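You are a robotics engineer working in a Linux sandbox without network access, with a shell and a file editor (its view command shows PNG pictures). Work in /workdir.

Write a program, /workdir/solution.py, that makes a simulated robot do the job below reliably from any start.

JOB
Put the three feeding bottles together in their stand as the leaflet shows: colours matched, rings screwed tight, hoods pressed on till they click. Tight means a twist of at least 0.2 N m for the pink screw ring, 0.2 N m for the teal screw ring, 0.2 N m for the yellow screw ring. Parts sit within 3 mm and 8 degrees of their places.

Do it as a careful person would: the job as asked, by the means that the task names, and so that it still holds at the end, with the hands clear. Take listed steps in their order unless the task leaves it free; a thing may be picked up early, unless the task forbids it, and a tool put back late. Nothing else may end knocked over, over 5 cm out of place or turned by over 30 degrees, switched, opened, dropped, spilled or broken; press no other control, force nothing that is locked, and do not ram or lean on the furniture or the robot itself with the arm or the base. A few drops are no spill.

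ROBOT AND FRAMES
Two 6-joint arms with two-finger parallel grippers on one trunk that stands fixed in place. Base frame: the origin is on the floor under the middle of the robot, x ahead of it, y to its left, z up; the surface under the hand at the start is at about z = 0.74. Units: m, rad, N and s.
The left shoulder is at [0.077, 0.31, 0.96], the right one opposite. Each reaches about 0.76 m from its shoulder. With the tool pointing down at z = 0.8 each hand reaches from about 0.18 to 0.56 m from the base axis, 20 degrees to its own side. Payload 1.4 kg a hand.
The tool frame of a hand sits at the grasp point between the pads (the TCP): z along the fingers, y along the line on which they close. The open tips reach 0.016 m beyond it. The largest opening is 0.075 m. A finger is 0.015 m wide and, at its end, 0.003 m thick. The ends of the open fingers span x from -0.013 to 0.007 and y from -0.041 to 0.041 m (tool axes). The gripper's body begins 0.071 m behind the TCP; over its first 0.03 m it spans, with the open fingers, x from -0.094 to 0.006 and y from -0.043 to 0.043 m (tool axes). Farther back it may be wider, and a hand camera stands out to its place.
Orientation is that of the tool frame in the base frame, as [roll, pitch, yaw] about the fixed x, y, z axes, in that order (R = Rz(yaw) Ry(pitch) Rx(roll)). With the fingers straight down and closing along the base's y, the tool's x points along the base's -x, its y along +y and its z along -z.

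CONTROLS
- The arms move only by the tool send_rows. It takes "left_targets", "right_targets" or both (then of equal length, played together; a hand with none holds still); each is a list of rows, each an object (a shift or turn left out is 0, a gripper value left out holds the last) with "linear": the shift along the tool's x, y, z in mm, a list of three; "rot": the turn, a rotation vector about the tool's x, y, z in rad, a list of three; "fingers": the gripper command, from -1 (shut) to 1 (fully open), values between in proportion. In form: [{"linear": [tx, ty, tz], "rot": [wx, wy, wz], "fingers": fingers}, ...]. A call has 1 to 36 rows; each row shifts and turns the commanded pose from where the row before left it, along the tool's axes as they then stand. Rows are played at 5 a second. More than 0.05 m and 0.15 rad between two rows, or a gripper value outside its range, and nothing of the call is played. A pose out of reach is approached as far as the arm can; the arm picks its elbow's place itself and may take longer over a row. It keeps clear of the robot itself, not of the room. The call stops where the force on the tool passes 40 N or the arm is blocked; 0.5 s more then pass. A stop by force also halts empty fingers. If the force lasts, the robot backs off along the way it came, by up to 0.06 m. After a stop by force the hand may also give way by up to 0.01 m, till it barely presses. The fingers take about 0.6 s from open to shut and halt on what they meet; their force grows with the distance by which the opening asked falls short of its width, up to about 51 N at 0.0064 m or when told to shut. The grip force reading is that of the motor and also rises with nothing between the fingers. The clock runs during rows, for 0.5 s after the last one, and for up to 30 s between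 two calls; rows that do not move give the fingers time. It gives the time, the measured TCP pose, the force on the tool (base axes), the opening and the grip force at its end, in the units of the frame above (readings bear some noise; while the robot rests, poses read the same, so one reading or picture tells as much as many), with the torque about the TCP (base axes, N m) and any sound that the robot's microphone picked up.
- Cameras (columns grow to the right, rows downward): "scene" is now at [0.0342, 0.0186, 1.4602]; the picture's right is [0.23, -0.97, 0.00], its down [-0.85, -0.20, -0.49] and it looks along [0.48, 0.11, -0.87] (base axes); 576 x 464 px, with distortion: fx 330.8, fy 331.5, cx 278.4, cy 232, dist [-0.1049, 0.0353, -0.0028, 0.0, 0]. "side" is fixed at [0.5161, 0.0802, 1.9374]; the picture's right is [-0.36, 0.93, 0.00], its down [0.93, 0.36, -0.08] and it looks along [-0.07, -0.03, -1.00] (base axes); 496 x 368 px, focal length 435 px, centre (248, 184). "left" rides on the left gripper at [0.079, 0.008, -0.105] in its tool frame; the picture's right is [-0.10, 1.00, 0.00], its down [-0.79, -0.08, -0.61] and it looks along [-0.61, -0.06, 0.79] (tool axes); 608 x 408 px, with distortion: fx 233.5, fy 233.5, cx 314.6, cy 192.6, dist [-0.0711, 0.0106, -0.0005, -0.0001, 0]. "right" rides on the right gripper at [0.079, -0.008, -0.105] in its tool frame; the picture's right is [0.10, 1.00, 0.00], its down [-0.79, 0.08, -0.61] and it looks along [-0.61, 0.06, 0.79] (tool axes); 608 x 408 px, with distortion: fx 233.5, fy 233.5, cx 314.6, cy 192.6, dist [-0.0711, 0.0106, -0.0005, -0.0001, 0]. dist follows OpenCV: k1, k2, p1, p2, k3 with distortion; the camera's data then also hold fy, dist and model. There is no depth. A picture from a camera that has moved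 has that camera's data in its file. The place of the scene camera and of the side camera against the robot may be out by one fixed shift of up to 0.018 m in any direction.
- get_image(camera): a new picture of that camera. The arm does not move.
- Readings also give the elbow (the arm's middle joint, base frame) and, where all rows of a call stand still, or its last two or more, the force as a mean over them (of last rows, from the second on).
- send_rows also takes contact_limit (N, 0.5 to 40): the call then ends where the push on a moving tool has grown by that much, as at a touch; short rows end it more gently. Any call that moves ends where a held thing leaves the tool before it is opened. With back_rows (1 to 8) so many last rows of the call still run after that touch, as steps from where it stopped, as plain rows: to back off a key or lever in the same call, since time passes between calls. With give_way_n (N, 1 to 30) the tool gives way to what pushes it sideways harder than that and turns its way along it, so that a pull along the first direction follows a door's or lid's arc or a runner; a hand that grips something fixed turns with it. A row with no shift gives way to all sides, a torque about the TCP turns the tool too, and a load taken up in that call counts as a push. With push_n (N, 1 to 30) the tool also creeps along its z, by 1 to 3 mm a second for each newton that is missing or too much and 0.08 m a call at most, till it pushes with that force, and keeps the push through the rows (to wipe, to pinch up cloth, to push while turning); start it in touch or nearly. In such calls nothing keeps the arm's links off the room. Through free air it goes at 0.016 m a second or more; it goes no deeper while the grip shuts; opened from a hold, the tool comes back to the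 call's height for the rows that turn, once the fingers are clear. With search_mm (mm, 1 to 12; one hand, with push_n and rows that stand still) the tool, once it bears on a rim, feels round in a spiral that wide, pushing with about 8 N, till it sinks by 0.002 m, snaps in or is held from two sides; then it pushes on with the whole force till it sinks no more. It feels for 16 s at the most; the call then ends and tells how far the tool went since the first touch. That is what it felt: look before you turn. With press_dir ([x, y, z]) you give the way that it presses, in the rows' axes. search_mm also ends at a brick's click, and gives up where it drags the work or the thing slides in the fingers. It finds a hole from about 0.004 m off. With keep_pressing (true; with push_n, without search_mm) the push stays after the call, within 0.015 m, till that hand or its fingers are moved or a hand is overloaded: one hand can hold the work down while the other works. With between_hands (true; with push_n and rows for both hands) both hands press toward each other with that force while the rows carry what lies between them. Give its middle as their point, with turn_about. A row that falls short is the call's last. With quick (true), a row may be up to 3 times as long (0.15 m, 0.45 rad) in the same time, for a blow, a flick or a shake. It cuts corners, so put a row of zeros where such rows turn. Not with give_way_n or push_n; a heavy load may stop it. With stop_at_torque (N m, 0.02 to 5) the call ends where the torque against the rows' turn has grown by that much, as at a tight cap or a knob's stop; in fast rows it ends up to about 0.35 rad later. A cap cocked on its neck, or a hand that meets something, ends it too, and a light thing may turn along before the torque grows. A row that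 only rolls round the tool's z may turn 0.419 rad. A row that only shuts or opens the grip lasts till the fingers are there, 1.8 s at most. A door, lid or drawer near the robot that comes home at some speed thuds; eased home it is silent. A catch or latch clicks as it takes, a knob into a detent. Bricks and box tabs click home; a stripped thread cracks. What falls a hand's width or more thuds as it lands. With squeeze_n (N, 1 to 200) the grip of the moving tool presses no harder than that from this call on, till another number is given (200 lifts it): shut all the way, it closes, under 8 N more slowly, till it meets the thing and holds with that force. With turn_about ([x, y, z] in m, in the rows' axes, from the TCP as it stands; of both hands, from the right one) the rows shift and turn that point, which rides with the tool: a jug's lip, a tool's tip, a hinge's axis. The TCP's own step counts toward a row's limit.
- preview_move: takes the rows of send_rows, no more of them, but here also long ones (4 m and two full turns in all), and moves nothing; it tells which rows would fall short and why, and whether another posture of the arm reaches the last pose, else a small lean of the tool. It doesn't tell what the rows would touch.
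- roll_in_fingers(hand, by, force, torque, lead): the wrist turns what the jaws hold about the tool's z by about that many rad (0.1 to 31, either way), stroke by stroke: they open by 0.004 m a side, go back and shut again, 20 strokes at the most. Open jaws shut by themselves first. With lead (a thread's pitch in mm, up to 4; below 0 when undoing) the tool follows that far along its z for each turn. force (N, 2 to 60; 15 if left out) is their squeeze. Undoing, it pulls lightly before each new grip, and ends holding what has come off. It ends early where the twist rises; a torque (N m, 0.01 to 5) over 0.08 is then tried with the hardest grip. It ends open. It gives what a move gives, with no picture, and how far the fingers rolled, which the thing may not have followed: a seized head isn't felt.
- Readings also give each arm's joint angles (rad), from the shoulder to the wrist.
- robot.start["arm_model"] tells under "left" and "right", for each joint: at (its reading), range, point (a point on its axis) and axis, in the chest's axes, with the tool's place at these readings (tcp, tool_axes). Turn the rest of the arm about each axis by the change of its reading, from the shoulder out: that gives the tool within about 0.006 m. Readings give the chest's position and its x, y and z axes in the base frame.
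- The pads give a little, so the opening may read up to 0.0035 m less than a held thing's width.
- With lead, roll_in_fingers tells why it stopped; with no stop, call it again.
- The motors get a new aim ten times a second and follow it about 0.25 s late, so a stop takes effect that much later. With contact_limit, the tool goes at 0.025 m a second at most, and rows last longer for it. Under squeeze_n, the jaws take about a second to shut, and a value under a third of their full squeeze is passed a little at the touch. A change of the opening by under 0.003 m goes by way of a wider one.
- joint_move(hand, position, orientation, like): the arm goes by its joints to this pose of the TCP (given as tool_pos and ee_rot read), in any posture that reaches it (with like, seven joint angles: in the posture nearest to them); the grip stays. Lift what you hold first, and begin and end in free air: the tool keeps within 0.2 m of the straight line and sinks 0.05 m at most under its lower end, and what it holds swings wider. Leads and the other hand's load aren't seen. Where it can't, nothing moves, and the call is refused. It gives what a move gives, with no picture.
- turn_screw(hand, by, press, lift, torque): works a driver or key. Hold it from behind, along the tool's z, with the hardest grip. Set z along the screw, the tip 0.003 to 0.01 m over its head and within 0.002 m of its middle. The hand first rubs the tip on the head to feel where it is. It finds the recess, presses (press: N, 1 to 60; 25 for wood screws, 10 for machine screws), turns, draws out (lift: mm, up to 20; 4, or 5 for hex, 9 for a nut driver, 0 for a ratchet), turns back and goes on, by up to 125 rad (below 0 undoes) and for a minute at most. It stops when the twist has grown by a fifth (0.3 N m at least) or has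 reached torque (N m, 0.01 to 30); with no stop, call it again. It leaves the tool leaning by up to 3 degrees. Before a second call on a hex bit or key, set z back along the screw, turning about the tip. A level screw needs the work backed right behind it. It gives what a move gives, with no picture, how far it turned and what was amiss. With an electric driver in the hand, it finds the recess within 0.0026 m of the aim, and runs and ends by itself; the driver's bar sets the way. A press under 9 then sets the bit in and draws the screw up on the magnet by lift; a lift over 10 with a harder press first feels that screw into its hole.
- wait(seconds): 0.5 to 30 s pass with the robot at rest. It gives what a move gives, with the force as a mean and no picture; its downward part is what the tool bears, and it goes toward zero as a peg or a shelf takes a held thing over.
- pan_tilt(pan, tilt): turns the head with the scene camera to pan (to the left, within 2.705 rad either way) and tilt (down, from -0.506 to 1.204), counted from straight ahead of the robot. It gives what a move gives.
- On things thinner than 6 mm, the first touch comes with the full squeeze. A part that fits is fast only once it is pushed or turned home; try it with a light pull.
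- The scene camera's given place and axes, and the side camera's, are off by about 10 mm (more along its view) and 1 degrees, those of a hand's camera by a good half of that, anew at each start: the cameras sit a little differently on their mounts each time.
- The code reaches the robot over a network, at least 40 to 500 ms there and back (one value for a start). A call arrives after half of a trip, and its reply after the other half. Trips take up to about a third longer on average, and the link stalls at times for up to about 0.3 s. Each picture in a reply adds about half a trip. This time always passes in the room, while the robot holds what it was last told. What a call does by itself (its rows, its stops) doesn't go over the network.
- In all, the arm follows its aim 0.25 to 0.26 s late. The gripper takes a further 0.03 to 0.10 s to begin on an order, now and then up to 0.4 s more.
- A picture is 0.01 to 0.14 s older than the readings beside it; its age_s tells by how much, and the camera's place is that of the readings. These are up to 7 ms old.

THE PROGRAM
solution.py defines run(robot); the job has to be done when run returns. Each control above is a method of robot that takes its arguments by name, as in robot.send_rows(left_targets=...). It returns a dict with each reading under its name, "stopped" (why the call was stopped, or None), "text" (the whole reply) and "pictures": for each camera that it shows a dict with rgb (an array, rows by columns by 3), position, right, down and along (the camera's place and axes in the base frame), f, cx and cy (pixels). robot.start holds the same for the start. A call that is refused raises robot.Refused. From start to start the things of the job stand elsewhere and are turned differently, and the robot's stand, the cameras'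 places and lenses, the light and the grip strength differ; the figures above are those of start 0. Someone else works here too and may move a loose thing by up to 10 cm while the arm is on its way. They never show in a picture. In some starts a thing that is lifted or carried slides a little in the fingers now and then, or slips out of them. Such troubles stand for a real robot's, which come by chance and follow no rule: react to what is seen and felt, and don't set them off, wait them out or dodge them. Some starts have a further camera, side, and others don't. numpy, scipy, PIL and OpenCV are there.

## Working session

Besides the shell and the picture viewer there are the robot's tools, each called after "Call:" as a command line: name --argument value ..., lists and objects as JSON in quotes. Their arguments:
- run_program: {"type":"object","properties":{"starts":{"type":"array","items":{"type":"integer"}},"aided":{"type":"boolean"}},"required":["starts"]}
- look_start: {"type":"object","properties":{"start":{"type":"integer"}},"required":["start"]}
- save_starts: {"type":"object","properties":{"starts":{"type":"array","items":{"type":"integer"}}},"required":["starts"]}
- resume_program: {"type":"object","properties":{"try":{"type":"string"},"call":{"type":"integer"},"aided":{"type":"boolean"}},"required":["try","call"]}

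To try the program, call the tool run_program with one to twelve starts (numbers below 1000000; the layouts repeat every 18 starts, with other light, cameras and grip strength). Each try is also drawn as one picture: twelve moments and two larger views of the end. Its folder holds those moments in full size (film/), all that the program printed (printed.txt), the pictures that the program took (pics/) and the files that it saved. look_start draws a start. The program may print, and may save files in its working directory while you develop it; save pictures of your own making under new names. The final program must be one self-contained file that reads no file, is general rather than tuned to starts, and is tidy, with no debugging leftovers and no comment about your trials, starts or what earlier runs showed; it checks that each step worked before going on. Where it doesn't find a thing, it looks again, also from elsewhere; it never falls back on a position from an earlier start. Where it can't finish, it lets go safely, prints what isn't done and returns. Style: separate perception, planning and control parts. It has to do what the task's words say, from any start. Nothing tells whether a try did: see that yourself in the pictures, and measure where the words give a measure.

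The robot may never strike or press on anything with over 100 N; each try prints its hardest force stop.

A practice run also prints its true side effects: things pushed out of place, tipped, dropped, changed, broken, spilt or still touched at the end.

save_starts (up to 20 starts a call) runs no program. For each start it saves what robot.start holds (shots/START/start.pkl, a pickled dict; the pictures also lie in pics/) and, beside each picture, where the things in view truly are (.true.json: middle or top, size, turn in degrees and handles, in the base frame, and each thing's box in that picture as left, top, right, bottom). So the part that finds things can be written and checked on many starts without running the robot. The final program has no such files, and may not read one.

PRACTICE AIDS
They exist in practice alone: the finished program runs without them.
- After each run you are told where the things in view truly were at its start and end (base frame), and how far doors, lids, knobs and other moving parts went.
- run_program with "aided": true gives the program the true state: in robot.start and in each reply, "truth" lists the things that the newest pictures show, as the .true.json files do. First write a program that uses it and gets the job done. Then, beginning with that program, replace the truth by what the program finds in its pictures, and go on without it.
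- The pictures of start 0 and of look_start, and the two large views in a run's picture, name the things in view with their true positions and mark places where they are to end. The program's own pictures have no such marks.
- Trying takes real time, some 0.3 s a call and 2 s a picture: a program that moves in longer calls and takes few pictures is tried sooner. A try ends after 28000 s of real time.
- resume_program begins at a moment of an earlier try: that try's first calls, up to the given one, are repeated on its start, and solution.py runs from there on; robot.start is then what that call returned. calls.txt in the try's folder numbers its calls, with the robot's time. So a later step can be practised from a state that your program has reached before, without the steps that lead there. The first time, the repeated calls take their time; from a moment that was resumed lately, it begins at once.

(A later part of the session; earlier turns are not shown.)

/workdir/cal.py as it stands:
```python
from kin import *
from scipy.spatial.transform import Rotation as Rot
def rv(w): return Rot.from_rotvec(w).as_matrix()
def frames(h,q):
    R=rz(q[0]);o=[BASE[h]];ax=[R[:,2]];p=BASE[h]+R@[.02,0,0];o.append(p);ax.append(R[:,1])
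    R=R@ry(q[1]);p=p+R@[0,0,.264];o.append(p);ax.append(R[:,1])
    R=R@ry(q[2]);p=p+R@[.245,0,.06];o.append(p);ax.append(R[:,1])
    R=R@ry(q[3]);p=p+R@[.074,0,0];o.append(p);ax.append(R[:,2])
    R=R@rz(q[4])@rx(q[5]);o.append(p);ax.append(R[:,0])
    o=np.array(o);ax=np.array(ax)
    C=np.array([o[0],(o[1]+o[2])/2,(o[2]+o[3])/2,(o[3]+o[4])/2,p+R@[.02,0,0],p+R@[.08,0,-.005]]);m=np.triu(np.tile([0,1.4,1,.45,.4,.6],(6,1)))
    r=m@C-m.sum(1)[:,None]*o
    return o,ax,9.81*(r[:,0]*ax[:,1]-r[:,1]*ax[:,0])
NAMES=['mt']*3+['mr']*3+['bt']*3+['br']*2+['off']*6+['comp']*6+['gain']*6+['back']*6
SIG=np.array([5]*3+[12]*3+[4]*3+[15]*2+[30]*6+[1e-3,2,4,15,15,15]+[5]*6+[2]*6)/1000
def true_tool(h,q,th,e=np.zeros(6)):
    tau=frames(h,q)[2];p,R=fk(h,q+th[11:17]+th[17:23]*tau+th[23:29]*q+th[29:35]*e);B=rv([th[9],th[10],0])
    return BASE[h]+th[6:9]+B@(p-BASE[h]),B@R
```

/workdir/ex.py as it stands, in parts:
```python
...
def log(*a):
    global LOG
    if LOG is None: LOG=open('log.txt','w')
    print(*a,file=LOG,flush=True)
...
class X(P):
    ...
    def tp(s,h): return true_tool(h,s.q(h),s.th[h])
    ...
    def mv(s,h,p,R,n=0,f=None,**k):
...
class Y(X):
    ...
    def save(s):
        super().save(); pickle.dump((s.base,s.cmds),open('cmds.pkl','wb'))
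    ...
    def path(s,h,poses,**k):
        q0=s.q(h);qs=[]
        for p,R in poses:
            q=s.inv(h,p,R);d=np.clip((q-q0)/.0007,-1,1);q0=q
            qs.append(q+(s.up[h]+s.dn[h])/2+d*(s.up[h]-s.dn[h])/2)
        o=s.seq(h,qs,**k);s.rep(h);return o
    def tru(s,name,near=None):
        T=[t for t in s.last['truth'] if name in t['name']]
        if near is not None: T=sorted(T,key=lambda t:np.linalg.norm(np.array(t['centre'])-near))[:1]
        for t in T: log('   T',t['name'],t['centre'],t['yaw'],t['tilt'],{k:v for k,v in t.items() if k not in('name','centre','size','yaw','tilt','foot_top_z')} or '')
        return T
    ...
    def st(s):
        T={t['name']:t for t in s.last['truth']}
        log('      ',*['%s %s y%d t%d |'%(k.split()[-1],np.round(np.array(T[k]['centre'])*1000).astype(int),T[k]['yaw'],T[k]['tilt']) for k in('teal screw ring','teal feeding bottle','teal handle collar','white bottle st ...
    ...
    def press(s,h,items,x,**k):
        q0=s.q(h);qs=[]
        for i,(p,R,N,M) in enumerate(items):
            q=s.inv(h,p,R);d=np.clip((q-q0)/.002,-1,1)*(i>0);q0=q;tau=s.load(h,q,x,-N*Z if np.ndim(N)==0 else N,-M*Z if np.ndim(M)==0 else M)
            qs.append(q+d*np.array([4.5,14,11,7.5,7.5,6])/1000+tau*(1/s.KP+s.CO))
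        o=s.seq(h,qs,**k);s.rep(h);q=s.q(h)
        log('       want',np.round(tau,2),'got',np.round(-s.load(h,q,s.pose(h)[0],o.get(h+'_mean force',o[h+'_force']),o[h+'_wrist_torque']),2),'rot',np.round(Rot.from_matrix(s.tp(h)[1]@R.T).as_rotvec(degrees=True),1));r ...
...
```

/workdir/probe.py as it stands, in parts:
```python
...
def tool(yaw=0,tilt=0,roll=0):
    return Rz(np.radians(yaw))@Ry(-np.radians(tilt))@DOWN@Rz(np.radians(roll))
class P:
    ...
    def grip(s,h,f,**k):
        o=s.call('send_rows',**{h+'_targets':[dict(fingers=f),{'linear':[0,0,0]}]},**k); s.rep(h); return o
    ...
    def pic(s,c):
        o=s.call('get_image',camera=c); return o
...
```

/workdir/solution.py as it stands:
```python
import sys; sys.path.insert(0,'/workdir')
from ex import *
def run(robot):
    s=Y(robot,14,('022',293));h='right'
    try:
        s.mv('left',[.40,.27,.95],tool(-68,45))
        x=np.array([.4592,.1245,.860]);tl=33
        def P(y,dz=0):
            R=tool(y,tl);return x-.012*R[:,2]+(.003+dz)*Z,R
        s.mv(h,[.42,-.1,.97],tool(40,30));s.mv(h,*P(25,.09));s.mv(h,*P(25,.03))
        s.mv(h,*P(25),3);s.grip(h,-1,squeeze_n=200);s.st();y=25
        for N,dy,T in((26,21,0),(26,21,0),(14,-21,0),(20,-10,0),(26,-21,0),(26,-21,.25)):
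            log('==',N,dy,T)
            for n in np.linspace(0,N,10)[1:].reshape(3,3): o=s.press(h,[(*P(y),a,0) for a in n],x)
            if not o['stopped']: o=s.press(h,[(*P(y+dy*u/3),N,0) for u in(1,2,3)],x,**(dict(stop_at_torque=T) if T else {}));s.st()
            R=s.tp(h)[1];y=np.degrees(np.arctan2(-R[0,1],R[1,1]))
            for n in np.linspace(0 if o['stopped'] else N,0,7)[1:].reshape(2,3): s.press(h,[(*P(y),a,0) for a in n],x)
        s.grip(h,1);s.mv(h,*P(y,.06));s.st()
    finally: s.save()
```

Call:
resume_program --try "022_start14" --call 293 --aided true

```text
start 14: the program crashed; ended at 482 s after 2 calls; force stops 0; side effects: none; picture: runs/026_start14/film.png
truly, at the start (base frame, m): white bottle stand middle [0.455, 0.125, 0.754], turned -90.0 degrees; pink feeding bottle middle [0.644, 0.374, 0.802], turned 0.0 degrees; pink handle collar middle [0.522, 0.507, 0.775], turned -90.0 degrees; vent straw middle [0.336, -0.011, 0.753], turned -149.0 degrees; teat middle [0.554, -0.017, 0.76], turned 16.0 degrees; teal feeding bottle middle [0.522, 0.39, 0.806], turned -90.0 degrees; teal handle collar middle [0.325, 0.181, 0.767], turned -43.0 degrees; vent straw middle [0.641, -0.27, 0.753], turned -147.0 degrees; teat middle [0.392, -0.223, 0.764], turned -90.0 degrees; yellow feeding bottle middle [0.353, 0.448, 0.806], turned 101.0 degrees; yellow handle collar middle [0.272, 0.419, 0.767], turned 95.0 degrees; vent straw middle [0.529, -0.387, 0.753], turned -61.0 degrees; teat middle [0.697, -0.321, 0.76], turned -131.0 degrees; pink screw ring middle [0.428, -0.398, 0.75], turned -156.0 degrees; pink teat hood middle [0.643, -0.171, 0.766], turned 26.0 degrees; teal screw ring middle [0.257, -0.05, 0.75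], turned 91.0 degrees
truly, at the end (base frame, m): white bottle stand middle [0.455, 0.125, 0.754], turned -90.0 degrees; pink feeding bottle middle [0.644, 0.374, 0.802], turned 0.0 degrees; pink handle collar middle [0.522, 0.507, 0.775], turned -90.0 degrees; teat middle [0.459, 0.124, 0.892], turned 77.0 degrees; teal feeding bottle middle [0.459, 0.124, 0.808], turned -110.0 degrees; teal handle collar middle [0.459, 0.124, 0.825], turned -46.0 degrees; vent straw middle [0.641, -0.27, 0.753], turned -147.0 degrees; teat middle [0.392, -0.223, 0.764], turned -90.0 degrees; yellow feeding bottle middle [0.353, 0.448, 0.806], turned 101.0 degrees; yellow handle collar middle [0.272, 0.419, 0.767], turned 95.0 degrees; vent straw middle [0.529, -0.387, 0.753], turned -61.0 degrees; teat middle [0.697, -0.321, 0.76], turned -131.0 degrees; pink screw ring middle [0.428, -0.398, 0.75], turned -156.0 degrees; pink teat hood middle [0.643, -0.171, 0.766], turned 26.0 degrees; teal screw ring middle [0.459, 0.124, 0.867], turned 85.0 degrees; teal teat hood middle [0.297, -0.418, 0.766], turned 73.0 degrees
Traceback (most recent call last):
  File "solution.py", line 10, in run
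    s.mv(h,[.42,-.1,.97],tool(40,30));s.mv(h,*P(25,.09));s.mv(h,*P(25,.03))
                                      ~~~~^^^^^^^^^^^^^^
  File "/workdir/ex.py", line 40, in mv
    q=s.inv(h,p,R);E=[]
  File "/workdir/ex.py", line 31, in inv
    q=ik(h,a,A,-1); b,B=true_tool(h,q,s.th[h]); a=a+p-b; A=R@B.T@A
                        ~~~~~~~~~^^^^^^^^^^^^^
  File "/workdir/cal.py", line 17, in true_tool
    tau=frames(h,q)[2];p,R=fk(h,q+th[11:17]+th[17:23]*tau+th[23:29]*q+th[29:35]*e);B=rv([th[9],th[10],0])
        ~~~~~~^^^^^
  File "/workdir/cal.py", line 5, in frames
    R=rz(q[0]);o=[BASE[h]];ax=[R[:,2]];p=BASE[h]+R@[.02,0,0];o.append(p);ax.append(R[:,1])
         ~^^^
TypeError: 'NoneType' object is not subscriptable
```

```bash
cd /workdir; cat runs/026*/log.txt | grep -v want | sed 's/| stand .455 125 754. y-90 t0 |//; s/| collar[^|]*//; s/ gap.*//'
```

```text
294 l t479 [398.2 268.5 941.5] e [-15  25  24 -18  25 -21] F [-0.2, -0.5, -0.5] T [0.01, -0.04, 0.01]
295 r t482 [419.3 -99.2 969.3] e [ -1 -11  13  -6  -8   8] F [-1.8, -1.3, -1.3] T [-0.04, -0.04, 0.02]
```

```bash
cd /workdir; sed -i 's/tl=33/tl=35/; s/s.mv(h,\*P(25,.09));s.mv(h,\*P(25,.03))/s.mv(h,*P(47,.08));s.mv(h,*P(25,.02))/' solution.py
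```

```text
(no output)
```

Call:
resume_program --try "022_start14" --call 293 --aided true

```text
start 14: the program crashed; ended at 540 s after 38 calls; force stops 0; side effects: teal feeder handles is still touched; picture: runs/027_start14/film.png
truly, at the start (base frame, m): white bottle stand middle [0.455, 0.125, 0.754], turned -90.0 degrees; pink feeding bottle middle [0.644, 0.374, 0.802], turned 0.0 degrees; pink handle collar middle [0.522, 0.507, 0.775], turned -90.0 degrees; vent straw middle [0.336, -0.011, 0.753], turned -149.0 degrees; teat middle [0.554, -0.017, 0.76], turned 16.0 degrees; teal feeding bottle middle [0.522, 0.39, 0.806], turned -90.0 degrees; teal handle collar middle [0.325, 0.181, 0.767], turned -43.0 degrees; vent straw middle [0.641, -0.27, 0.753], turned -147.0 degrees; teat middle [0.392, -0.223, 0.764], turned -90.0 degrees; yellow feeding bottle middle [0.353, 0.448, 0.806], turned 101.0 degrees; yellow handle collar middle [0.272, 0.419, 0.767], turned 95.0 degrees; vent straw middle [0.529, -0.387, 0.753], turned -61.0 degrees; teat middle [0.697, -0.321, 0.76], turned -131.0 degrees; pink screw ring middle [0.428, -0.398, 0.75], turned -156.0 degrees; pink teat hood middle [0.643, -0.171, 0.766], turned 26.0 degrees; teal screw ring middle [0.257, -0.05, 0.75], turned 91.0 degrees
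truly, at the end (base frame, m): white bottle stand middle [0.455, 0.125, 0.754], turned -90.0 degrees; pink feeding bottle middle [0.644, 0.374, 0.802], turned 0.0 degrees; pink handle collar middle [0.522, 0.507, 0.775], turned -90.0 degrees; teat middle [0.457, 0.125, 0.892], turned 62.0 degrees; teal feeding bottle middle [0.458, 0.125, 0.808], turned -128.0 degrees; teal handle collar middle [0.457, 0.124, 0.825], turned -64.0 degrees; vent straw middle [0.641, -0.27, 0.753], turned -147.0 degrees; teat middle [0.392, -0.223, 0.764], turned -90.0 degrees; yellow feeding bottle middle [0.353, 0.448, 0.806], turned 101.0 degrees; yellow handle collar middle [0.272, 0.419, 0.767], turned 95.0 degrees; vent straw middle [0.529, -0.387, 0.753], turned -61.0 degrees; teat middle [0.697, -0.321, 0.76], turned -131.0 degrees; pink screw ring middle [0.428, -0.398, 0.75], turned -156.0 degrees; pink teat hood middle [0.643, -0.171, 0.766], turned 26.0 degrees; teal screw ring middle [0.458, 0.125, 0.867], turned 67.0 degrees; teal teat hood middle [0.297, -0.418, 0.766], turned 73.0 degrees
Traceback (most recent call last):
  File "solution.py", line 18, in run
    s.grip(h,1);s.mv(h,*P(y,.06));s.st()
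                ~~~~^^^^^^^^^^^^^
  File "/workdir/ex.py", line 40, in mv
    q=s.inv(h,p,R);E=[]
  File "/workdir/ex.py", line 31, in inv
    q=ik(h,a,A,-1); b,B=true_tool(h,q,s.th[h]); a=a+p-b; A=R@B.T@A
                        ~~~~~~~~~^^^^^^^^^^^^^
  File "/workdir/cal.py", line 17, in true_tool
    tau=frames(h,q)[2];p,R=fk(h,q+th[11:17]+th[17:23]*tau+th[23:29]*q+th[29:35]*e);B=rv([th[9],th[10],0])
        ~~~~~~^^^^^
  File "/workdir/cal.py", line 5, in frames
    R=rz(q[0]);o=[BASE[h]];ax=[R[:,2]];p=BASE[h]+R@[.02,0,0];o.append(p);ax.append(R[:,1])
         ~^^^
TypeError: 'NoneType' object is not subscriptable
```

```bash
cd /workdir; cat runs/027*/log.txt | grep -v want | sed 's/| stand .455 125 754. y-90 t0 |//; s/| collar[^|]*//; s/ gap.*//'
```

```text
294 l t479 [397.7 268.2 941.3] e [-16  23  27 -20  25 -22] F [0.0, -0.5, -0.8] T [0.01, -0.05, 0.01]
295 r t482 [420.1 -98.7 969.5] e [-1 -9  9 -6 -9 11] F [-1.5, -1.1, -1.2] T [-0.01, -0.04, -0.04]
296 r t485 [453.1 119.2 953.7] e [ -1 -16  13  -2   5  -5] F [-1.5, -2.0, -0.2] T [0.01, 0.01, 0.03]
297 r t487 [453.9 122.2 894.2] e [ -3  -8 -19  15   5 -14] F [0.5, -0.5, 0.2] T [-0.01, 0.01, 0.02]
298 r t488 [452.8 121.2 872.5] e [ -1 -13  -3   8  -4  -9] F [1.1, 0.7, 0.1] T [-0.05, 0.02, -0.01]
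      [[-0.2, -0.4, -0.3]]
299 r t490 [452.4 120.9 868.6] e [ -1 -14  13  -9  -3  -8] F [-0.6, -0.5, 1.2] T [-0.04, -0.04, 0.02]
       ring [460 123 868] y85 t1 | bottle [460 124 808] y-110 t1 
== 26 21 0
300 r t491 [449.9 120.8 866. ] e [   1  -61  -28 -106  -20   -7] F [-0.8, -1.5, 5.8] T [0.03, -0.19, 0.04]
   ! {'stopped in row 3 (right hand)': 'the arm was blocked; the commanded pose is now the measured one'}
301 r t493 [452.1 122.1 868.6] e [0 0 0 0 0 0] F [1.4, -0.4, 0.8] T [-0.01, -0.01, -0.02]
   ! {'stopped in row 6 (right hand)': 'the arm was blocked; the commanded pose is now the measured one'}
302 r t496 [452.  122.7 867.2] e [0 0 0 0 0 0] F [-0.4, -0.5, 3.9] T [-0.11, 0.02, -0.03]
303 r t497 [452.5 121.6 868. ] e [ 1  9  1 -3 -1  2] F [-0.5, -1.3, 0.6] T [0.0, -0.15, -0.03]
304 r t498 [452.5 121.6 868. ] e [ 0  8  3 -5  1  1] F [-0.5, -1.7, 0.0] T [0.06, -0.12, 0.0]
== 26 21 0
305 r t500 [449.1 121.3 864.9] e [   4  -58  -31 -104  -24   -1] F [-0.3, 0.4, 10.1] T [0.03, -0.31, -0.06]
   ! {'stopped in row 3 (right hand)': 'the arm was blocked; the commanded pose is now the measured one'}
306 r t502 [451.4 122.8 868. ] e [0 0 0 0 0 0] F [-0.6, 0.7, 1.6] T [-0.06, 0.01, -0.03]
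   ! {'stopped in row 6 (right hand)': 'the arm was blocked; the commanded pose is now the measured one'}
307 r t504 [451.7 122.3 867. ] e [0 0 0 0 0 0] F [0.5, -0.4, 2.1] T [-0.02, 0.04, -0.02]
308 r t506 [452.4 121.4 868.4] e [ 1  6  6 -7 -3  3] F [-1.4, -1.6, 0.8] T [0.05, -0.14, 0.0]
309 r t507 [452.4 121.4 868.4] e [ 1  6  6 -7 -3  3] F [-1.5, -2.0, 0.3] T [0.07, -0.12, -0.02]
== 14 -21 0
310 r t508 [451.4 121.8 866.4] e [  2 -27 -16 -60 -13   0] F [-0.4, -1.5, 4.6] T [0.04, -0.22, 0.0]
311 r t510 [449.8 121.1 864.9] e [   2  -60  -41 -107  -24   -3] F [1.5, 1.7, 11.2] T [0.07, -0.31, -0.04]
312 r t511 [448.  120.5 862.9] e [   3  -93  -62 -156  -35   -6] F [0.1, 1.3, 15.7] T [0.08, -0.29, -0.01]
313 r t513 [446.3 124.8 862.4] e [   0 -125   -8 -163  -47  -34] F [-1.1, -0.4, 14.9] T [-0.12, -0.22, 0.18]
       ring [460 124 867] y66 t1 | bottle [460 124 808] y-129 t1 
314 r t514 [450.1 124.  865.9] e [  1 -46 -21 -72 -29  -1] F [1.2, 2.8, 9.6] T [-0.13, 0.01, -0.05]
315 r t516 [451.4 122.9 868.1] e [-1  9 -2  4  4  3] F [-2.0, -3.1, 0.8] T [0.01, -0.11, -0.01]
== 20 -10 0
316 r t517 [449.2 123.7 865.4] e [  1 -39 -28 -58 -24  -2] F [-1.3, -1.0, 7.2] T [-0.09, -0.16, 0.02]
317 r t519 [446.5 123.  863.4] e [   4 -101  -31 -134  -57   -5] F [1.1, 3.2, 15.7] T [-0.18, -0.19, -0.01]
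   ! {'stopped in row 3 (right hand)': 'the arm was blocked; the commanded pose is now the measured one'}
318 r t521 [450.1 124.1 867.6] e [0 0 0 0 0 0] F [-0.2, 0.6, 3.9] T [-0.1, 0.06, 0.0]
319 r t522 [450.8 123.6 868. ] e [  3   0  19 -13  -3   3] F [-1.8, -2.0, -1.7] T [0.02, -0.11, -0.02]
320 r t524 [450.8 123.6 868. ] e [ 3  3 13 -8 -2  4] F [-1.5, -2.0, 0.3] T [0.02, -0.08, 0.01]
== 26 -21 0
321 r t525 [449.  124.2 865.7] e [  3 -62 -23 -90 -37  -2] F [2.0, 2.0, 10.4] T [-0.13, -0.18, -0.04]
322 r t526 [446.3 122.9 861. ] e [   4 -122  -59 -165  -77   -7] F [0.5, 1.6, 17.9] T [-0.17, -0.28, -0.03]
   ! {'stopped in row 3 (right hand)': 'the arm was blocked; the commanded pose is now the measured one'}
323 r t528 [449.9 124.3 866.8] e [0 0 0 0 0 0] F [-0.4, 0.0, 2.4] T [-0.03, 0.07, -0.03]
324 r t530 [451.4 123.2 868. ] e [  1  -1  20 -15   2   2] F [-2.0, -1.6, 1.5] T [-0.04, -0.06, 0.0]
325 r t531 [451.3 123.2 868.1] e [  0   1  15 -11   3   2] F [-0.5, -1.2, 2.1] T [-0.02, -0.1, -0.03]
== 26 -21 0.25
326 r t533 [447.9 124.1 864.6] e [  3 -56 -33 -79 -33  -1] F [-1.9, -2.2, 7.5] T [0.09, -0.3, 0.04]
327 r t534 [446.1 121.9 859.9] e [   2 -122  -57 -164  -73   -6] F [0.4, 2.6, 18.8] T [-0.15, -0.3, 0.0]
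   ! {'stopped in row 3 (right hand)': 'the arm was blocked; the commanded pose is now the measured one'}
328 r t536 [450.  124.9 866.8] e [0 0 0 0 0 0] F [0.3, 1.1, 3.2] T [-0.06, 0.07, 0.0]
329 r t538 [451.  123.2 868.1] e [  0  -1  19 -13   5   3] F [-1.5, -2.6, -0.3] T [0.01, -0.07, 0.03]
330 r t539 [451.1 123.2 868.1] e [  0  -1  18 -13   5   3] F [-1.7, -2.9, 0.2] T [0.03, -0.1, -0.02]
331 r t540 [448.  122.  864.7] e [-1  7  9  7 17  3] F [-2.5, -2.7, 0.2] T [0.0, -0.02, 0.02]
```

```bash
cd /workdir; cat > solution.py <<'EOF'
import sys; sys.path.insert(0,'/workdir')
from ex import *
def run(robot):
    s=Y(robot,14,('027',299));h='right'
    try:
        x=np.array([.4592,.1245,.860]);tl=35;b=np.array([.4592,.1245,.746])
        def P(y,phi=0,dz=0):
            R=tool(y,tl);W=rx(np.radians(phi));return b+W@(x-.012*R[:,2]+(.001+dz)*Z-b)+.00046*abs(phi)*Z,W@R
        y=25
        for N,F,dy,T in((11,2.5,40,0),(11,0,-30,0),(11,0,30,0),(11,1.5,-36,.32),(3,0,30,0),(11,2.5,-36,.32),(3,0,30,0),(11,-2.5,-36,.4),(3,0,30,0),(11,-3.5,-36,0)):
            log('==',N,F,dy,T);phi=6.5*np.sign(F);w=np.array([0,-F,-N])
            if dy>0: dy=65-y
            s.press(h,[(*P(y,phi*u),3*u,0) for u in np.linspace(0,1,6)]+[(*P(y,phi),w*u,0) for u in np.linspace(.4,1,4)],x)
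            o=s.press(h,[(*P(y+dy*u,phi),w,0) for u in np.linspace(0,1,7)],x,**(dict(stop_at_torque=T) if T else {}));s.st()
            R=rx(-np.radians(phi))@s.tp(h)[1];y=np.degrees(np.arctan2(-R[0,1],R[1,1]))
            s.press(h,([] if o['stopped'] else [(*P(y,phi),w*u,0) for u in np.linspace(1,.2,4)])+[(*P(y,phi*u),2,0) for u in np.linspace(1,0,6)],x)
        s.grip(h,1);s.st()
    finally: s.save()
EOF
```

```text
(no output)
```

Call:
resume_program --try "027_start14" --call 299 --aided true

```text
start 14: the program ran to its end; ended at 573 s after 31 calls; force stops 0; side effects: none; picture: runs/028_start14/film.png
truly, at the start (base frame, m): white bottle stand middle [0.455, 0.125, 0.754], turned -90.0 degrees; pink feeding bottle middle [0.644, 0.374, 0.802], turned 0.0 degrees; pink handle collar middle [0.522, 0.507, 0.775], turned -90.0 degrees; vent straw middle [0.336, -0.011, 0.753], turned -149.0 degrees; teat middle [0.554, -0.017, 0.76], turned 16.0 degrees; teal feeding bottle middle [0.522, 0.39, 0.806], turned -90.0 degrees; teal handle collar middle [0.325, 0.181, 0.767], turned -43.0 degrees; vent straw middle [0.641, -0.27, 0.753], turned -147.0 degrees; teat middle [0.392, -0.223, 0.764], turned -90.0 degrees; yellow feeding bottle middle [0.353, 0.448, 0.806], turned 101.0 degrees; yellow handle collar middle [0.272, 0.419, 0.767], turned 95.0 degrees; vent straw middle [0.529, -0.387, 0.753], turned -61.0 degrees; teat middle [0.697, -0.321, 0.76], turned -131.0 degrees; pink screw ring middle [0.428, -0.398, 0.75], turned -156.0 degrees; pink teat hood middle [0.643, -0.171, 0.766], turned 26.0 degrees; teal screw ring middle [0.257, -0.05, 0.75], turned 91.0 degrees
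truly, at the end (base frame, m): white bottle stand middle [0.456, 0.125, 0.754], turned -90.0 degrees; pink feeding bottle middle [0.644, 0.374, 0.802], turned 0.0 degrees; pink handle collar middle [0.522, 0.507, 0.775], turned -90.0 degrees; teat middle [0.46, 0.124, 0.892], turned 86.0 degrees; teal feeding bottle middle [0.46, 0.124, 0.808], turned -103.0 degrees; teal handle collar middle [0.459, 0.123, 0.825], turned -40.0 degrees; vent straw middle [0.641, -0.27, 0.753], turned -147.0 degrees; teat middle [0.392, -0.223, 0.764], turned -90.0 degrees; yellow feeding bottle middle [0.353, 0.448, 0.806], turned 101.0 degrees; yellow handle collar middle [0.272, 0.419, 0.767], turned 95.0 degrees; vent straw middle [0.529, -0.387, 0.753], turned -61.0 degrees; teat middle [0.697, -0.321, 0.76], turned -131.0 degrees; pink screw ring middle [0.428, -0.398, 0.75], turned -156.0 degrees; pink teat hood middle [0.643, -0.171, 0.766], turned 26.0 degrees; teal screw ring middle [0.46, 0.124, 0.867], turned 89.0 degrees; teal teat hood middle [0.297, -0.418, 0.766], turned 73.0 degrees
```

```bash
cd /workdir; cat runs/028*/log.txt | grep -v want | sed 's/| stand .455 125 754. y-90 t0 |//; s/| collar[^|]*//; s/ gap.*//'
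```

```text
== 11 2.5 40 0
300 r t493 [449.2 105.1 865. ] e [  18  -80  -52 -209   20   12] F [-1.1, 2.6, 11.1] T [0.06, -0.17, 0.01]
   ! {'stopped in row 7 (right hand)': 'the arm was blocked; the commanded pose is now the measured one'}
301 r t496 [456.7 103.8 869.8] e [0 0 0 0 0 0] F [0.4, 0.0, 0.5] T [-0.15, -0.05, 0.05]
       ring [460 111 870] y124 t7 | bottle [459 118 810] y-108 t7 | stand [455 124 754] y-90 t0 |
302 r t498 [454.4 118.3 868. ] e [ -2 -26   5 -31  10   0] F [-1.3, -1.8, 1.6] T [0.06, -0.09, -0.02]
== 11 0 -30 0
303 r t500 [453.5 115.4 864.7] e [   1  -79  -45 -126   12   -9] F [-1.4, -1.4, 10.6] T [0.12, -0.27, 0.0]
304 r t503 [448.8 119.9 863.8] e [   0  -93  -31 -142  -10  -23] F [-0.3, -0.1, 11.4] T [-0.03, -0.17, 0.09]
       ring [460 124 868] y94 t0 | bottle [460 124 808] y-115 t0 | stand [455 124 754] y-90 t0 |
305 r t506 [452.6 119.6 868.1] e [  2 -12  -7 -23 -10   2] F [-1.3, -1.2, 1.9] T [0.01, -0.1, 0.01]
== 11 0 30 0
306 r t508 [450.  118.7 864.4] e [   3  -78  -46 -129  -25   -5] F [0.9, 0.6, 10.2] T [-0.02, -0.17, 0.02]
307 r t511 [454.4 114.4 864. ] e [   4  -92  -33 -134   -3   12] F [-1.7, -1.1, 10.5] T [0.22, -0.22, -0.11]
       ring [460 123 868] y124 t1 | bottle [459 123 808] y-86 t1 | stand [455 124 754] y-90 t0 |
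308 r t514 [455.8 116.9 868.3] e [ -1 -11 -10 -19   1  -5] F [-1.6, -0.9, 2.3] T [0.02, -0.08, 0.0]
== 11 1.5 -36 0.32
309 r t516 [453.8 101.5 864.7] e [  11  -75  -59 -176   46   -6] F [0.0, 2.5, 11.9] T [0.04, -0.15, -0.02]
   ! {'stopped in row 7 (right hand)': 'the arm was blocked; the commanded pose is now the measured one'}
310 r t520 [452.5 108.6 869.7] e [0 0 0 0 0 0] F [0.9, -0.1, 1.6] T [-0.07, -0.04, -0.03]
       ring [460 112 869] y90 t7 | bottle [459 119 810] y-103 t6 | stand [455 124 754] y-90 t0 |
311 r t522 [451.  121.4 867.6] e [ -2 -28  10 -36   3   8] F [-2.2, -2.8, 1.7] T [0.01, -0.07, 0.03]
== 3 0 30 0
312 r t525 [451.4 120.4 867.9] e [  0 -22  -7 -36  -5   3] F [0.4, 1.5, 2.4] T [0.0, -0.13, 0.02]
313 r t527 [456.6 116.4 867.2] e [  3 -31  -3 -41  -9   8] F [-2.4, -1.8, 2.9] T [0.08, -0.13, -0.08]
       ring [460 124 868] y124 t1 | bottle [459 124 808] y-68 t0 | stand [455 124 754] y-90 t0 |
314 r t530 [455.5 117.1 868. ] e [  0 -14  -3 -26   0  -5] F [0.2, 0.0, 2.9] T [-0.02, -0.1, 0.01]
== 11 2.5 -36 0.32
315 r t533 [454.1 101.7 864.4] e [  17  -76  -60 -197   59   -1] F [1.8, 4.4, 12.4] T [0.02, -0.05, -0.01]
   ! {'stopped in row 7 (right hand)': 'the arm was blocked; the commanded pose is now the measured one'}
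316 r t537 [452.6 107.8 869.8] e [0 0 0 0 0 0] F [0.7, -0.5, 1.2] T [-0.04, -0.01, -0.02]
       ring [459 112 870] y90 t7 | bottle [460 119 810] y-102 t7 | stand [456 125 754] y-90 t0 |
317 r t539 [451.3 121.4 867.8] e [ -2 -26   5 -32   1   9] F [-1.3, -2.9, 2.4] T [0.02, -0.1, 0.02]
== 3 0 30 0
318 r t542 [452.3 120.3 867.8] e [  0 -17 -16 -31  -7   4] F [-0.5, -1.4, 4.6] T [-0.06, -0.06, 0.04]
319 r t544 [456.2 116.6 867.1] e [  4 -33   0 -43 -10   8] F [-2.7, -2.2, 2.1] T [0.07, -0.14, -0.07]
       ring [460 124 868] y124 t0 | bottle [459 124 808] y-68 t0 | stand [456 125 754] y-90 t0 |
320 r t547 [456.4 117.1 868.1] e [  0 -10 -12 -20  -2  -3] F [0.6, 0.9, 3.1] T [-0.03, -0.1, 0.01]
== 11 -2.5 -36 0.4
321 r t550 [454.1 131.8 868.1] e [-16 -90  -6 -71 -30 -13] F [2.3, -0.7, 12.7] T [-0.06, -0.05, -0.03]
322 r t553 [449.4 136.1 866.9] e [-18 -93 -14 -54 -61 -40] F [-0.2, -5.0, 10.9] T [-0.09, -0.11, 0.13]
       ring [461 135 869] y89 t6 | bottle [460 130 810] y-103 t6 | stand [456 125 754] y-90 t0 |
323 r t556 [452.9 119.9 868.3] e [  5   5 -25  -9 -20   1] F [1.6, 2.6, 3.9] T [-0.12, -0.06, 0.0]
== 3 0 30 0
324 r t558 [451.6 120.7 867.5] e [  3 -21  -8 -38 -13   4] F [1.7, 1.5, 5.8] T [-0.13, 0.01, 0.0]
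325 r t561 [456.2 116.5 866.9] e [  5 -34   4 -47 -15  12] F [-2.9, -2.9, 1.9] T [0.02, -0.12, -0.06]
       ring [460 124 867] y124 t0 | bottle [459 124 808] y-68 t0 | stand [456 125 754] y-90 t0 |
326 r t564 [456.1 117.  868.1] e [  0 -11 -10 -21  -2  -4] F [0.2, 0.7, 3.2] T [-0.01, -0.08, 0.0]
== 11 -3.5 -36 0
327 r t566 [454.5 132.6 868.2] e [-22 -76 -29 -36 -40 -17] F [2.4, -1.9, 12.3] T [-0.15, -0.02, 0.01]
328 r t568 [449.5 136.5 867.1] e [-24 -92 -14 -32 -74 -46] F [-1.0, -5.3, 10.5] T [-0.11, -0.12, 0.15]
       ring [461 136 869] y89 t6 | bottle [460 130 810] y-104 t6 | stand [456 125 754] y-90 t0 |
329 r t571 [452.4 120.1 868.6] e [  5  -2 -11 -21 -16   2] F [2.6, 2.8, 3.2] T [-0.1, -0.01, 0.0]
   ! {'right hand out of reach, approached as far as the arm can': "row 1 (row 1: the arm can't take that pose from this posture; short by 0.0 m and 0.052 rad)"}
330 r t573 [452.9 119.9 869.1] e [  5  -3 -11 -22 -18   1] F [0.2, 0.5, -0.1] T [-0.03, 0.01, -0.01]
       ring [460 124 867] y89 t0 | bottle [460 124 808] y-103 t0 | stand [456 125 754] y-90 t0 |
```

```bash
cd /workdir; head -30 runs/006*/log.txt | grep -A3 -E "^(1[5-9]|2[01]) " | cut -c1-100; cat > solution.py <<'EOF'
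import sys; sys.path.insert(0,'/workdir')
from ex import *
def run(robot):
    ring=robot.start['clock']>100
    s=Y(robot,14,('013',177) if ring else('006',17));h='left'
    name,top,half,R,dep=('teal s',np.array([.459,.1252,.870]),.01,tool(60,0),.012) if ring else('teal f',np.array([.4598,.125,.768]),.062,tool(-24,15),.012)
    try:
        s.rep=lambda h:0
        s.pic(h);T=s.tru(name);t,Rt=s.tp(h);a=Rt.T@(np.array(T[0]['centre'])-half*Z-t);t=top-R@a
        for m in(1.5,3,4.5):
          for e in([1,0,0],[-1,0,0],[0,1,0],[0,-1,0]):
            p=t+np.array(e)*m/1000;s.mv(h,p+.03*Z,R);s.mv(h,p+(.018 if ring else .005)*Z,R,1)
            c=lambda:np.round((np.array([t for t in s.last['truth'] if name in t['name']][0]['centre'])-top-half*Z)*1000);c0=c()
            s.path(h,[(p+z*Z,R) for z in np.arange(.016 if ring else .003,-dep,-.002)])
            log(np.array(e)*m,c0,c(),s.last[h+'_force'])
        s.st()
    finally: s.save()
EOF
```

```text
16 l t20 [463.1 125.3 924.3] e [ 10  25 -20  12   0   5] F [1.7, -0.2, 0.2] T [0.04, 0.0, -0.01] gap
19 l t24 [460.6 124.6 865.9] e [ 4 -4  1  0 -2  2] F [1.1, 0.9, -0.1] T [0.01, 0.04, 0.01] gap 0.054
      [[0.3, -0.2, 2.1], [0.6, 0.6, 1.0], [-0.4, -0.4, -0.1]]
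   T teal feeding bottle [0.462, 0.125, 0.839] -124.0 0
21 l t25 [461.1 126.2 860.4] e [  3 -12  -3   5  -8   1] F [-0.3, 0.6, -0.2] T [0.01, 0.03, -0.02] g
22 l t26 [460.9 124.1 856.3] e [  3  -8 -12  13  -3  -6] F [1.3, 0.3, 0.4] T [-0.01, 0.02, 0.02] gap
23 l t27 [459.9 125.7 852.4] e [  2  -2  -7  16 -11  -1] F [0.6, -0.1, 0.3] T [0.03, 0.05, 0.01] gap
24 l t28 [458.5 124.9 847.1] e [  3 -16  -3  15 -11  -8] F [-2.0, 1.3, -0.2] T [0.03, -0.04, -0.02] 
```

Call:
resume_program --try "013_start14" --call 177 --aided true

```text
start 14: the program ran to its end; ended at 329 s after 49 calls; force stops 0; side effects: teal feeder ring is still touched; picture: runs/029_start14/film.png
truly, at the start (base frame, m): white bottle stand middle [0.455, 0.125, 0.754], turned -90.0 degrees; pink feeding bottle middle [0.644, 0.374, 0.802], turned 0.0 degrees; pink handle collar middle [0.522, 0.507, 0.775], turned -90.0 degrees; vent straw middle [0.336, -0.011, 0.753], turned -149.0 degrees; teat middle [0.554, -0.017, 0.76], turned 16.0 degrees; teal feeding bottle middle [0.522, 0.39, 0.806], turned -90.0 degrees; teal handle collar middle [0.325, 0.181, 0.767], turned -43.0 degrees; vent straw middle [0.641, -0.27, 0.753], turned -147.0 degrees; teat middle [0.392, -0.223, 0.764], turned -90.0 degrees; yellow feeding bottle middle [0.353, 0.448, 0.806], turned 101.0 degrees; yellow handle collar middle [0.272, 0.419, 0.767], turned 95.0 degrees; vent straw middle [0.529, -0.387, 0.753], turned -61.0 degrees; teat middle [0.697, -0.321, 0.76], turned -131.0 degrees; pink screw ring middle [0.428, -0.398, 0.75], turned -156.0 degrees; pink teat hood middle [0.643, -0.171, 0.766], turned 26.0 degrees; teal screw ring middle [0.257, -0.05, 0.75], turned 91.0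 degrees
truly, at the end (base frame, m): white bottle stand middle [0.455, 0.125, 0.754], turned -90.0 degrees; pink feeding bottle middle [0.644, 0.374, 0.802], turned 0.0 degrees; pink handle collar middle [0.522, 0.507, 0.775], turned -90.0 degrees; vent straw middle [0.468, 0.144, 0.848], turned 137.0 degrees; teat middle [0.452, 0.108, 0.881], turned 28.0 degrees; teal feeding bottle middle [0.478, 0.167, 0.827], turned -160.0 degrees; teal handle collar middle [0.473, 0.155, 0.838], turned -72.0 degrees; vent straw middle [0.641, -0.27, 0.753], turned -147.0 degrees; teat middle [0.392, -0.223, 0.764], turned -90.0 degrees; yellow feeding bottle middle [0.353, 0.448, 0.806], turned 101.0 degrees; yellow handle collar middle [0.272, 0.419, 0.767], turned 95.0 degrees; vent straw middle [0.529, -0.387, 0.753], turned -61.0 degrees; teat middle [0.697, -0.321, 0.76], turned -131.0 degrees; pink screw ring middle [0.428, -0.398, 0.75], turned -156.0 degrees; pink teat hood middle [0.643, -0.171, 0.766], turned 26.0 degrees; teal screw ring middle [0.458, 0.122, 0.87], turned -148.0 degrees
```

Call:
resume_program --try "006_start14" --call 17 --aided true

```text
start 14: the program ran to its end; ended at 94 s after 49 calls; force stops 0; side effects: teal feeder is still touched; picture: runs/030_start14/film.png
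truly, at the start (base frame, m): white bottle stand middle [0.455, 0.125, 0.754], turned -90.0 degrees; pink feeding bottle middle [0.644, 0.374, 0.802], turned 0.0 degrees; pink handle collar middle [0.522, 0.507, 0.775], turned -90.0 degrees; vent straw middle [0.336, -0.011, 0.753], turned -149.0 degrees; teat middle [0.554, -0.017, 0.76], turned 16.0 degrees; teal feeding bottle middle [0.522, 0.39, 0.806], turned -90.0 degrees; teal handle collar middle [0.325, 0.181, 0.767], turned -43.0 degrees; vent straw middle [0.641, -0.27, 0.753], turned -147.0 degrees; teat middle [0.392, -0.223, 0.764], turned -90.0 degrees; yellow feeding bottle middle [0.353, 0.448, 0.806], turned 101.0 degrees; yellow handle collar middle [0.272, 0.419, 0.767], turned 95.0 degrees; vent straw middle [0.529, -0.387, 0.753], turned -61.0 degrees; teat middle [0.697, -0.321, 0.76], turned -131.0 degrees; pink screw ring middle [0.428, -0.398, 0.75], turned -156.0 degrees; pink teat hood middle [0.643, -0.171, 0.766], turned 26.0 degrees; teal screw ring middle [0.257, -0.05, 0.75], turned 91.0 degrees
truly, at the end (base frame, m): white bottle stand middle [0.455, 0.125, 0.754], turned -90.0 degrees; pink feeding bottle middle [0.644, 0.374, 0.802], turned 0.0 degrees; pink handle collar middle [0.522, 0.507, 0.775], turned -90.0 degrees; vent straw middle [0.336, -0.011, 0.753], turned -149.0 degrees; teat middle [0.554, -0.017, 0.76], turned 16.0 degrees; teal feeding bottle middle [0.46, 0.12, 0.83], turned -125.0 degrees; teal handle collar middle [0.325, 0.181, 0.767], turned -43.0 degrees; vent straw middle [0.641, -0.27, 0.753], turned -147.0 degrees; teat middle [0.392, -0.223, 0.764], turned -90.0 degrees; yellow feeding bottle middle [0.353, 0.448, 0.806], turned 101.0 degrees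; yellow handle collar middle [0.272, 0.419, 0.767], turned 95.0 degrees; vent straw middle [0.529, -0.387, 0.753], turned -61.0 degrees; teat middle [0.697, -0.321, 0.76], turned -131.0 degrees; pink screw ring middle [0.428, -0.398, 0.75], turned -156.0 degrees; pink teat hood middle [0.643, -0.171, 0.766], turned 26.0 degrees; teal screw ring middle [0.257, -0.05, 0.75], turned 91.0 degrees
```

```bash
cd /workdir; cat runs/029*/log.txt runs/030*/log.txt
```

```text
   T teal screw ring [0.461, 0.123, 0.897] -149.0 1 
      [[2.0, -0.4, 0.9], [-0.0, -0.0, 0.8]]
[1.5 0.  0. ] [ 2. -0. 19.] [ 1. -0. -7.] [0.2, -0.4, 4.6]
      [[0.2, 0.4, -3.4], [0.0, 0.7, -4.2]]
[-1.5  0.   0. ] [-1.  2. 13.] [ 0.  1. -7.] [1.4, -1.1, 4.8]
      [[0.2, 0.7, -1.2], [0.0, 0.9, -1.7]]
[0.  1.5 0. ] [ 1.  4. 15.] [ 1.  1. -6.] [0.4, -1.3, 4.4]
      [[-0.2, 1.3, -1.0], [0.4, 1.3, 2.5]]
[ 0.  -1.5  0. ] [ 2.  2. 20.] [ 1.  1. -7.] [-0.2, -0.7, 4.1]
      [[1.7, -0.6, 0.3], [0.5, 1.8, 0.7]]
[3 0 0] [ 4.  3. 18.] [ 2. -2. 14.] [0.0, 1.5, 11.3]
      [[1.8, -0.5, 2.1], [1.8, 1.5, 0.7]]
[-3  0  0] [-1.  2. 18.] [-7. -6. 13.] [1.0, -1.3, 9.7]
      [[-1.4, 0.7, -2.9], [0.2, 0.3, 0.9]]
[0 3 0] [ 1.  4. 19.] [-3. -5. 13.] [-0.6, -2.1, 9.7]
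      [[-1.2, 2.3, -3.8], [-0.9, 2.3, -4.1]]
[ 0 -3  0] [ 0.  1. 15.] [ -8. -15.   9.] [-0.9, -2.2, 8.9]
      [[-1.0, 0.9, -4.0], [1.2, 1.1, 1.3]]
[4.5 0.  0. ] [ 6.  1. 19.] [ 3. -4. -8.] [1.2, -0.9, 1.7]
      [[-0.8, 0.2, -1.4], [0.1, 1.5, -2.4]]
[-4.5  0.   0. ] [-5.  1. 15.] [-6.  1. -9.] [0.3, 0.9, 1.7]
      [[-0.9, 0.6, -2.6], [-0.6, 1.1, -2.6]]
[0.  4.5 0. ] [-1.  6. 15.] [-1.  6. -9.] [0.8, -0.1, 1.2]
      [[-0.3, 1.5, -2.2], [-0.9, 1.5, -1.3]]
[ 0.  -4.5  0. ] [ 0. -2. 17.] [ -1.  -3. -10.] [1.5, -1.0, 2.4]
       ring [458 122 870] y-148 t49 | bottle [478 167 827] y-160 t49 | collar [473 155 838] y-72 t49 | stand [455 125 754] y-90 t0 |
   T teal feeding bottle [0.463, 0.125, 0.842] -124.0 0 
      [[1.0, -0.4, -0.1], [-0.9, 1.8, -1.8]]
[1.5 0.  0. ] [-1.  1.  3.] [  0.   0. -12.] [1.5, -0.9, 1.3]
      [[1.2, -0.9, 1.6], [1.1, -0.8, 1.5]]
[-1.5  0.   0. ] [-1. -1.  6.] [ -2.   0. -11.] [1.1, -0.2, 0.8]
      [[0.5, -1.4, 1.5], [-0.8, 0.0, -2.3]]
[0.  1.5 0. ] [-2. -1.  3.] [ -1.   0. -11.] [-1.5, 0.9, -0.1]
      [[0.8, -1.0, 2.6], [-0.2, -0.6, 0.2]]
[ 0.  -1.5  0. ] [-1. -3.  5.] [-1. -1. -9.] [0.2, 0.3, 0.6]
      [[1.3, -1.5, 0.7], [0.1, -0.8, 1.2]]
[3 0 0] [ 2. -3.  6.] [  0.  -1. -11.] [0.5, -0.3, 1.1]
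      [[0.4, -0.8, 0.8], [-0.9, 1.4, -1.0]]
[-3  0  0] [-5.  0.  4.] [ -2.   0. -11.] [0.6, 0.9, 0.2]
      [[1.2, -1.6, 1.7], [-2.2, -0.5, -2.1]]
[0 3 0] [-4.  1.  3.] [-1.  0. -9.] [-0.6, -1.1, 0.0]
      [[0.6, 0.5, 4.3], [-0.5, -0.2, 2.0]]
[ 0 -3  0] [-1. -3.  7.] [-2. -1. -9.] [0.7, -0.2, -0.6]
      [[-0.1, -2.0, 2.1], [-0.3, -1.2, -1.8]]
[4.5 0.  0. ] [ 3. -2.  3.] [ 0. -1. -4.] [-1.7, 0.9, 3.3]
      [[1.2, -1.1, 4.4], [0.0, 0.6, 1.7]]
[-4.5  0.   0. ] [-5.  0.  7.] [-3.  0. -8.] [1.6, 0.6, 0.7]
      [[1.2, -1.2, 3.6], [0.2, -0.3, -0.7]]
[0.  4.5 0. ] [-1.  2.  4.] [-1.  1. -6.] [-0.4, -0.2, 0.9]
      [[2.3, -1.3, 4.5], [1.0, -0.4, 0.6]]
[ 0.  -4.5  0. ] [ 0. -6.  6.] [ 0. -5. -0.] [1.0, -0.3, 7.6]
       ring [257 -50 750] y91 t0 | bottle [460 120 830] y-125 t0 | collar [325 181 767] y-43 t0 | stand [455 125 754] y-90 t0 |
```

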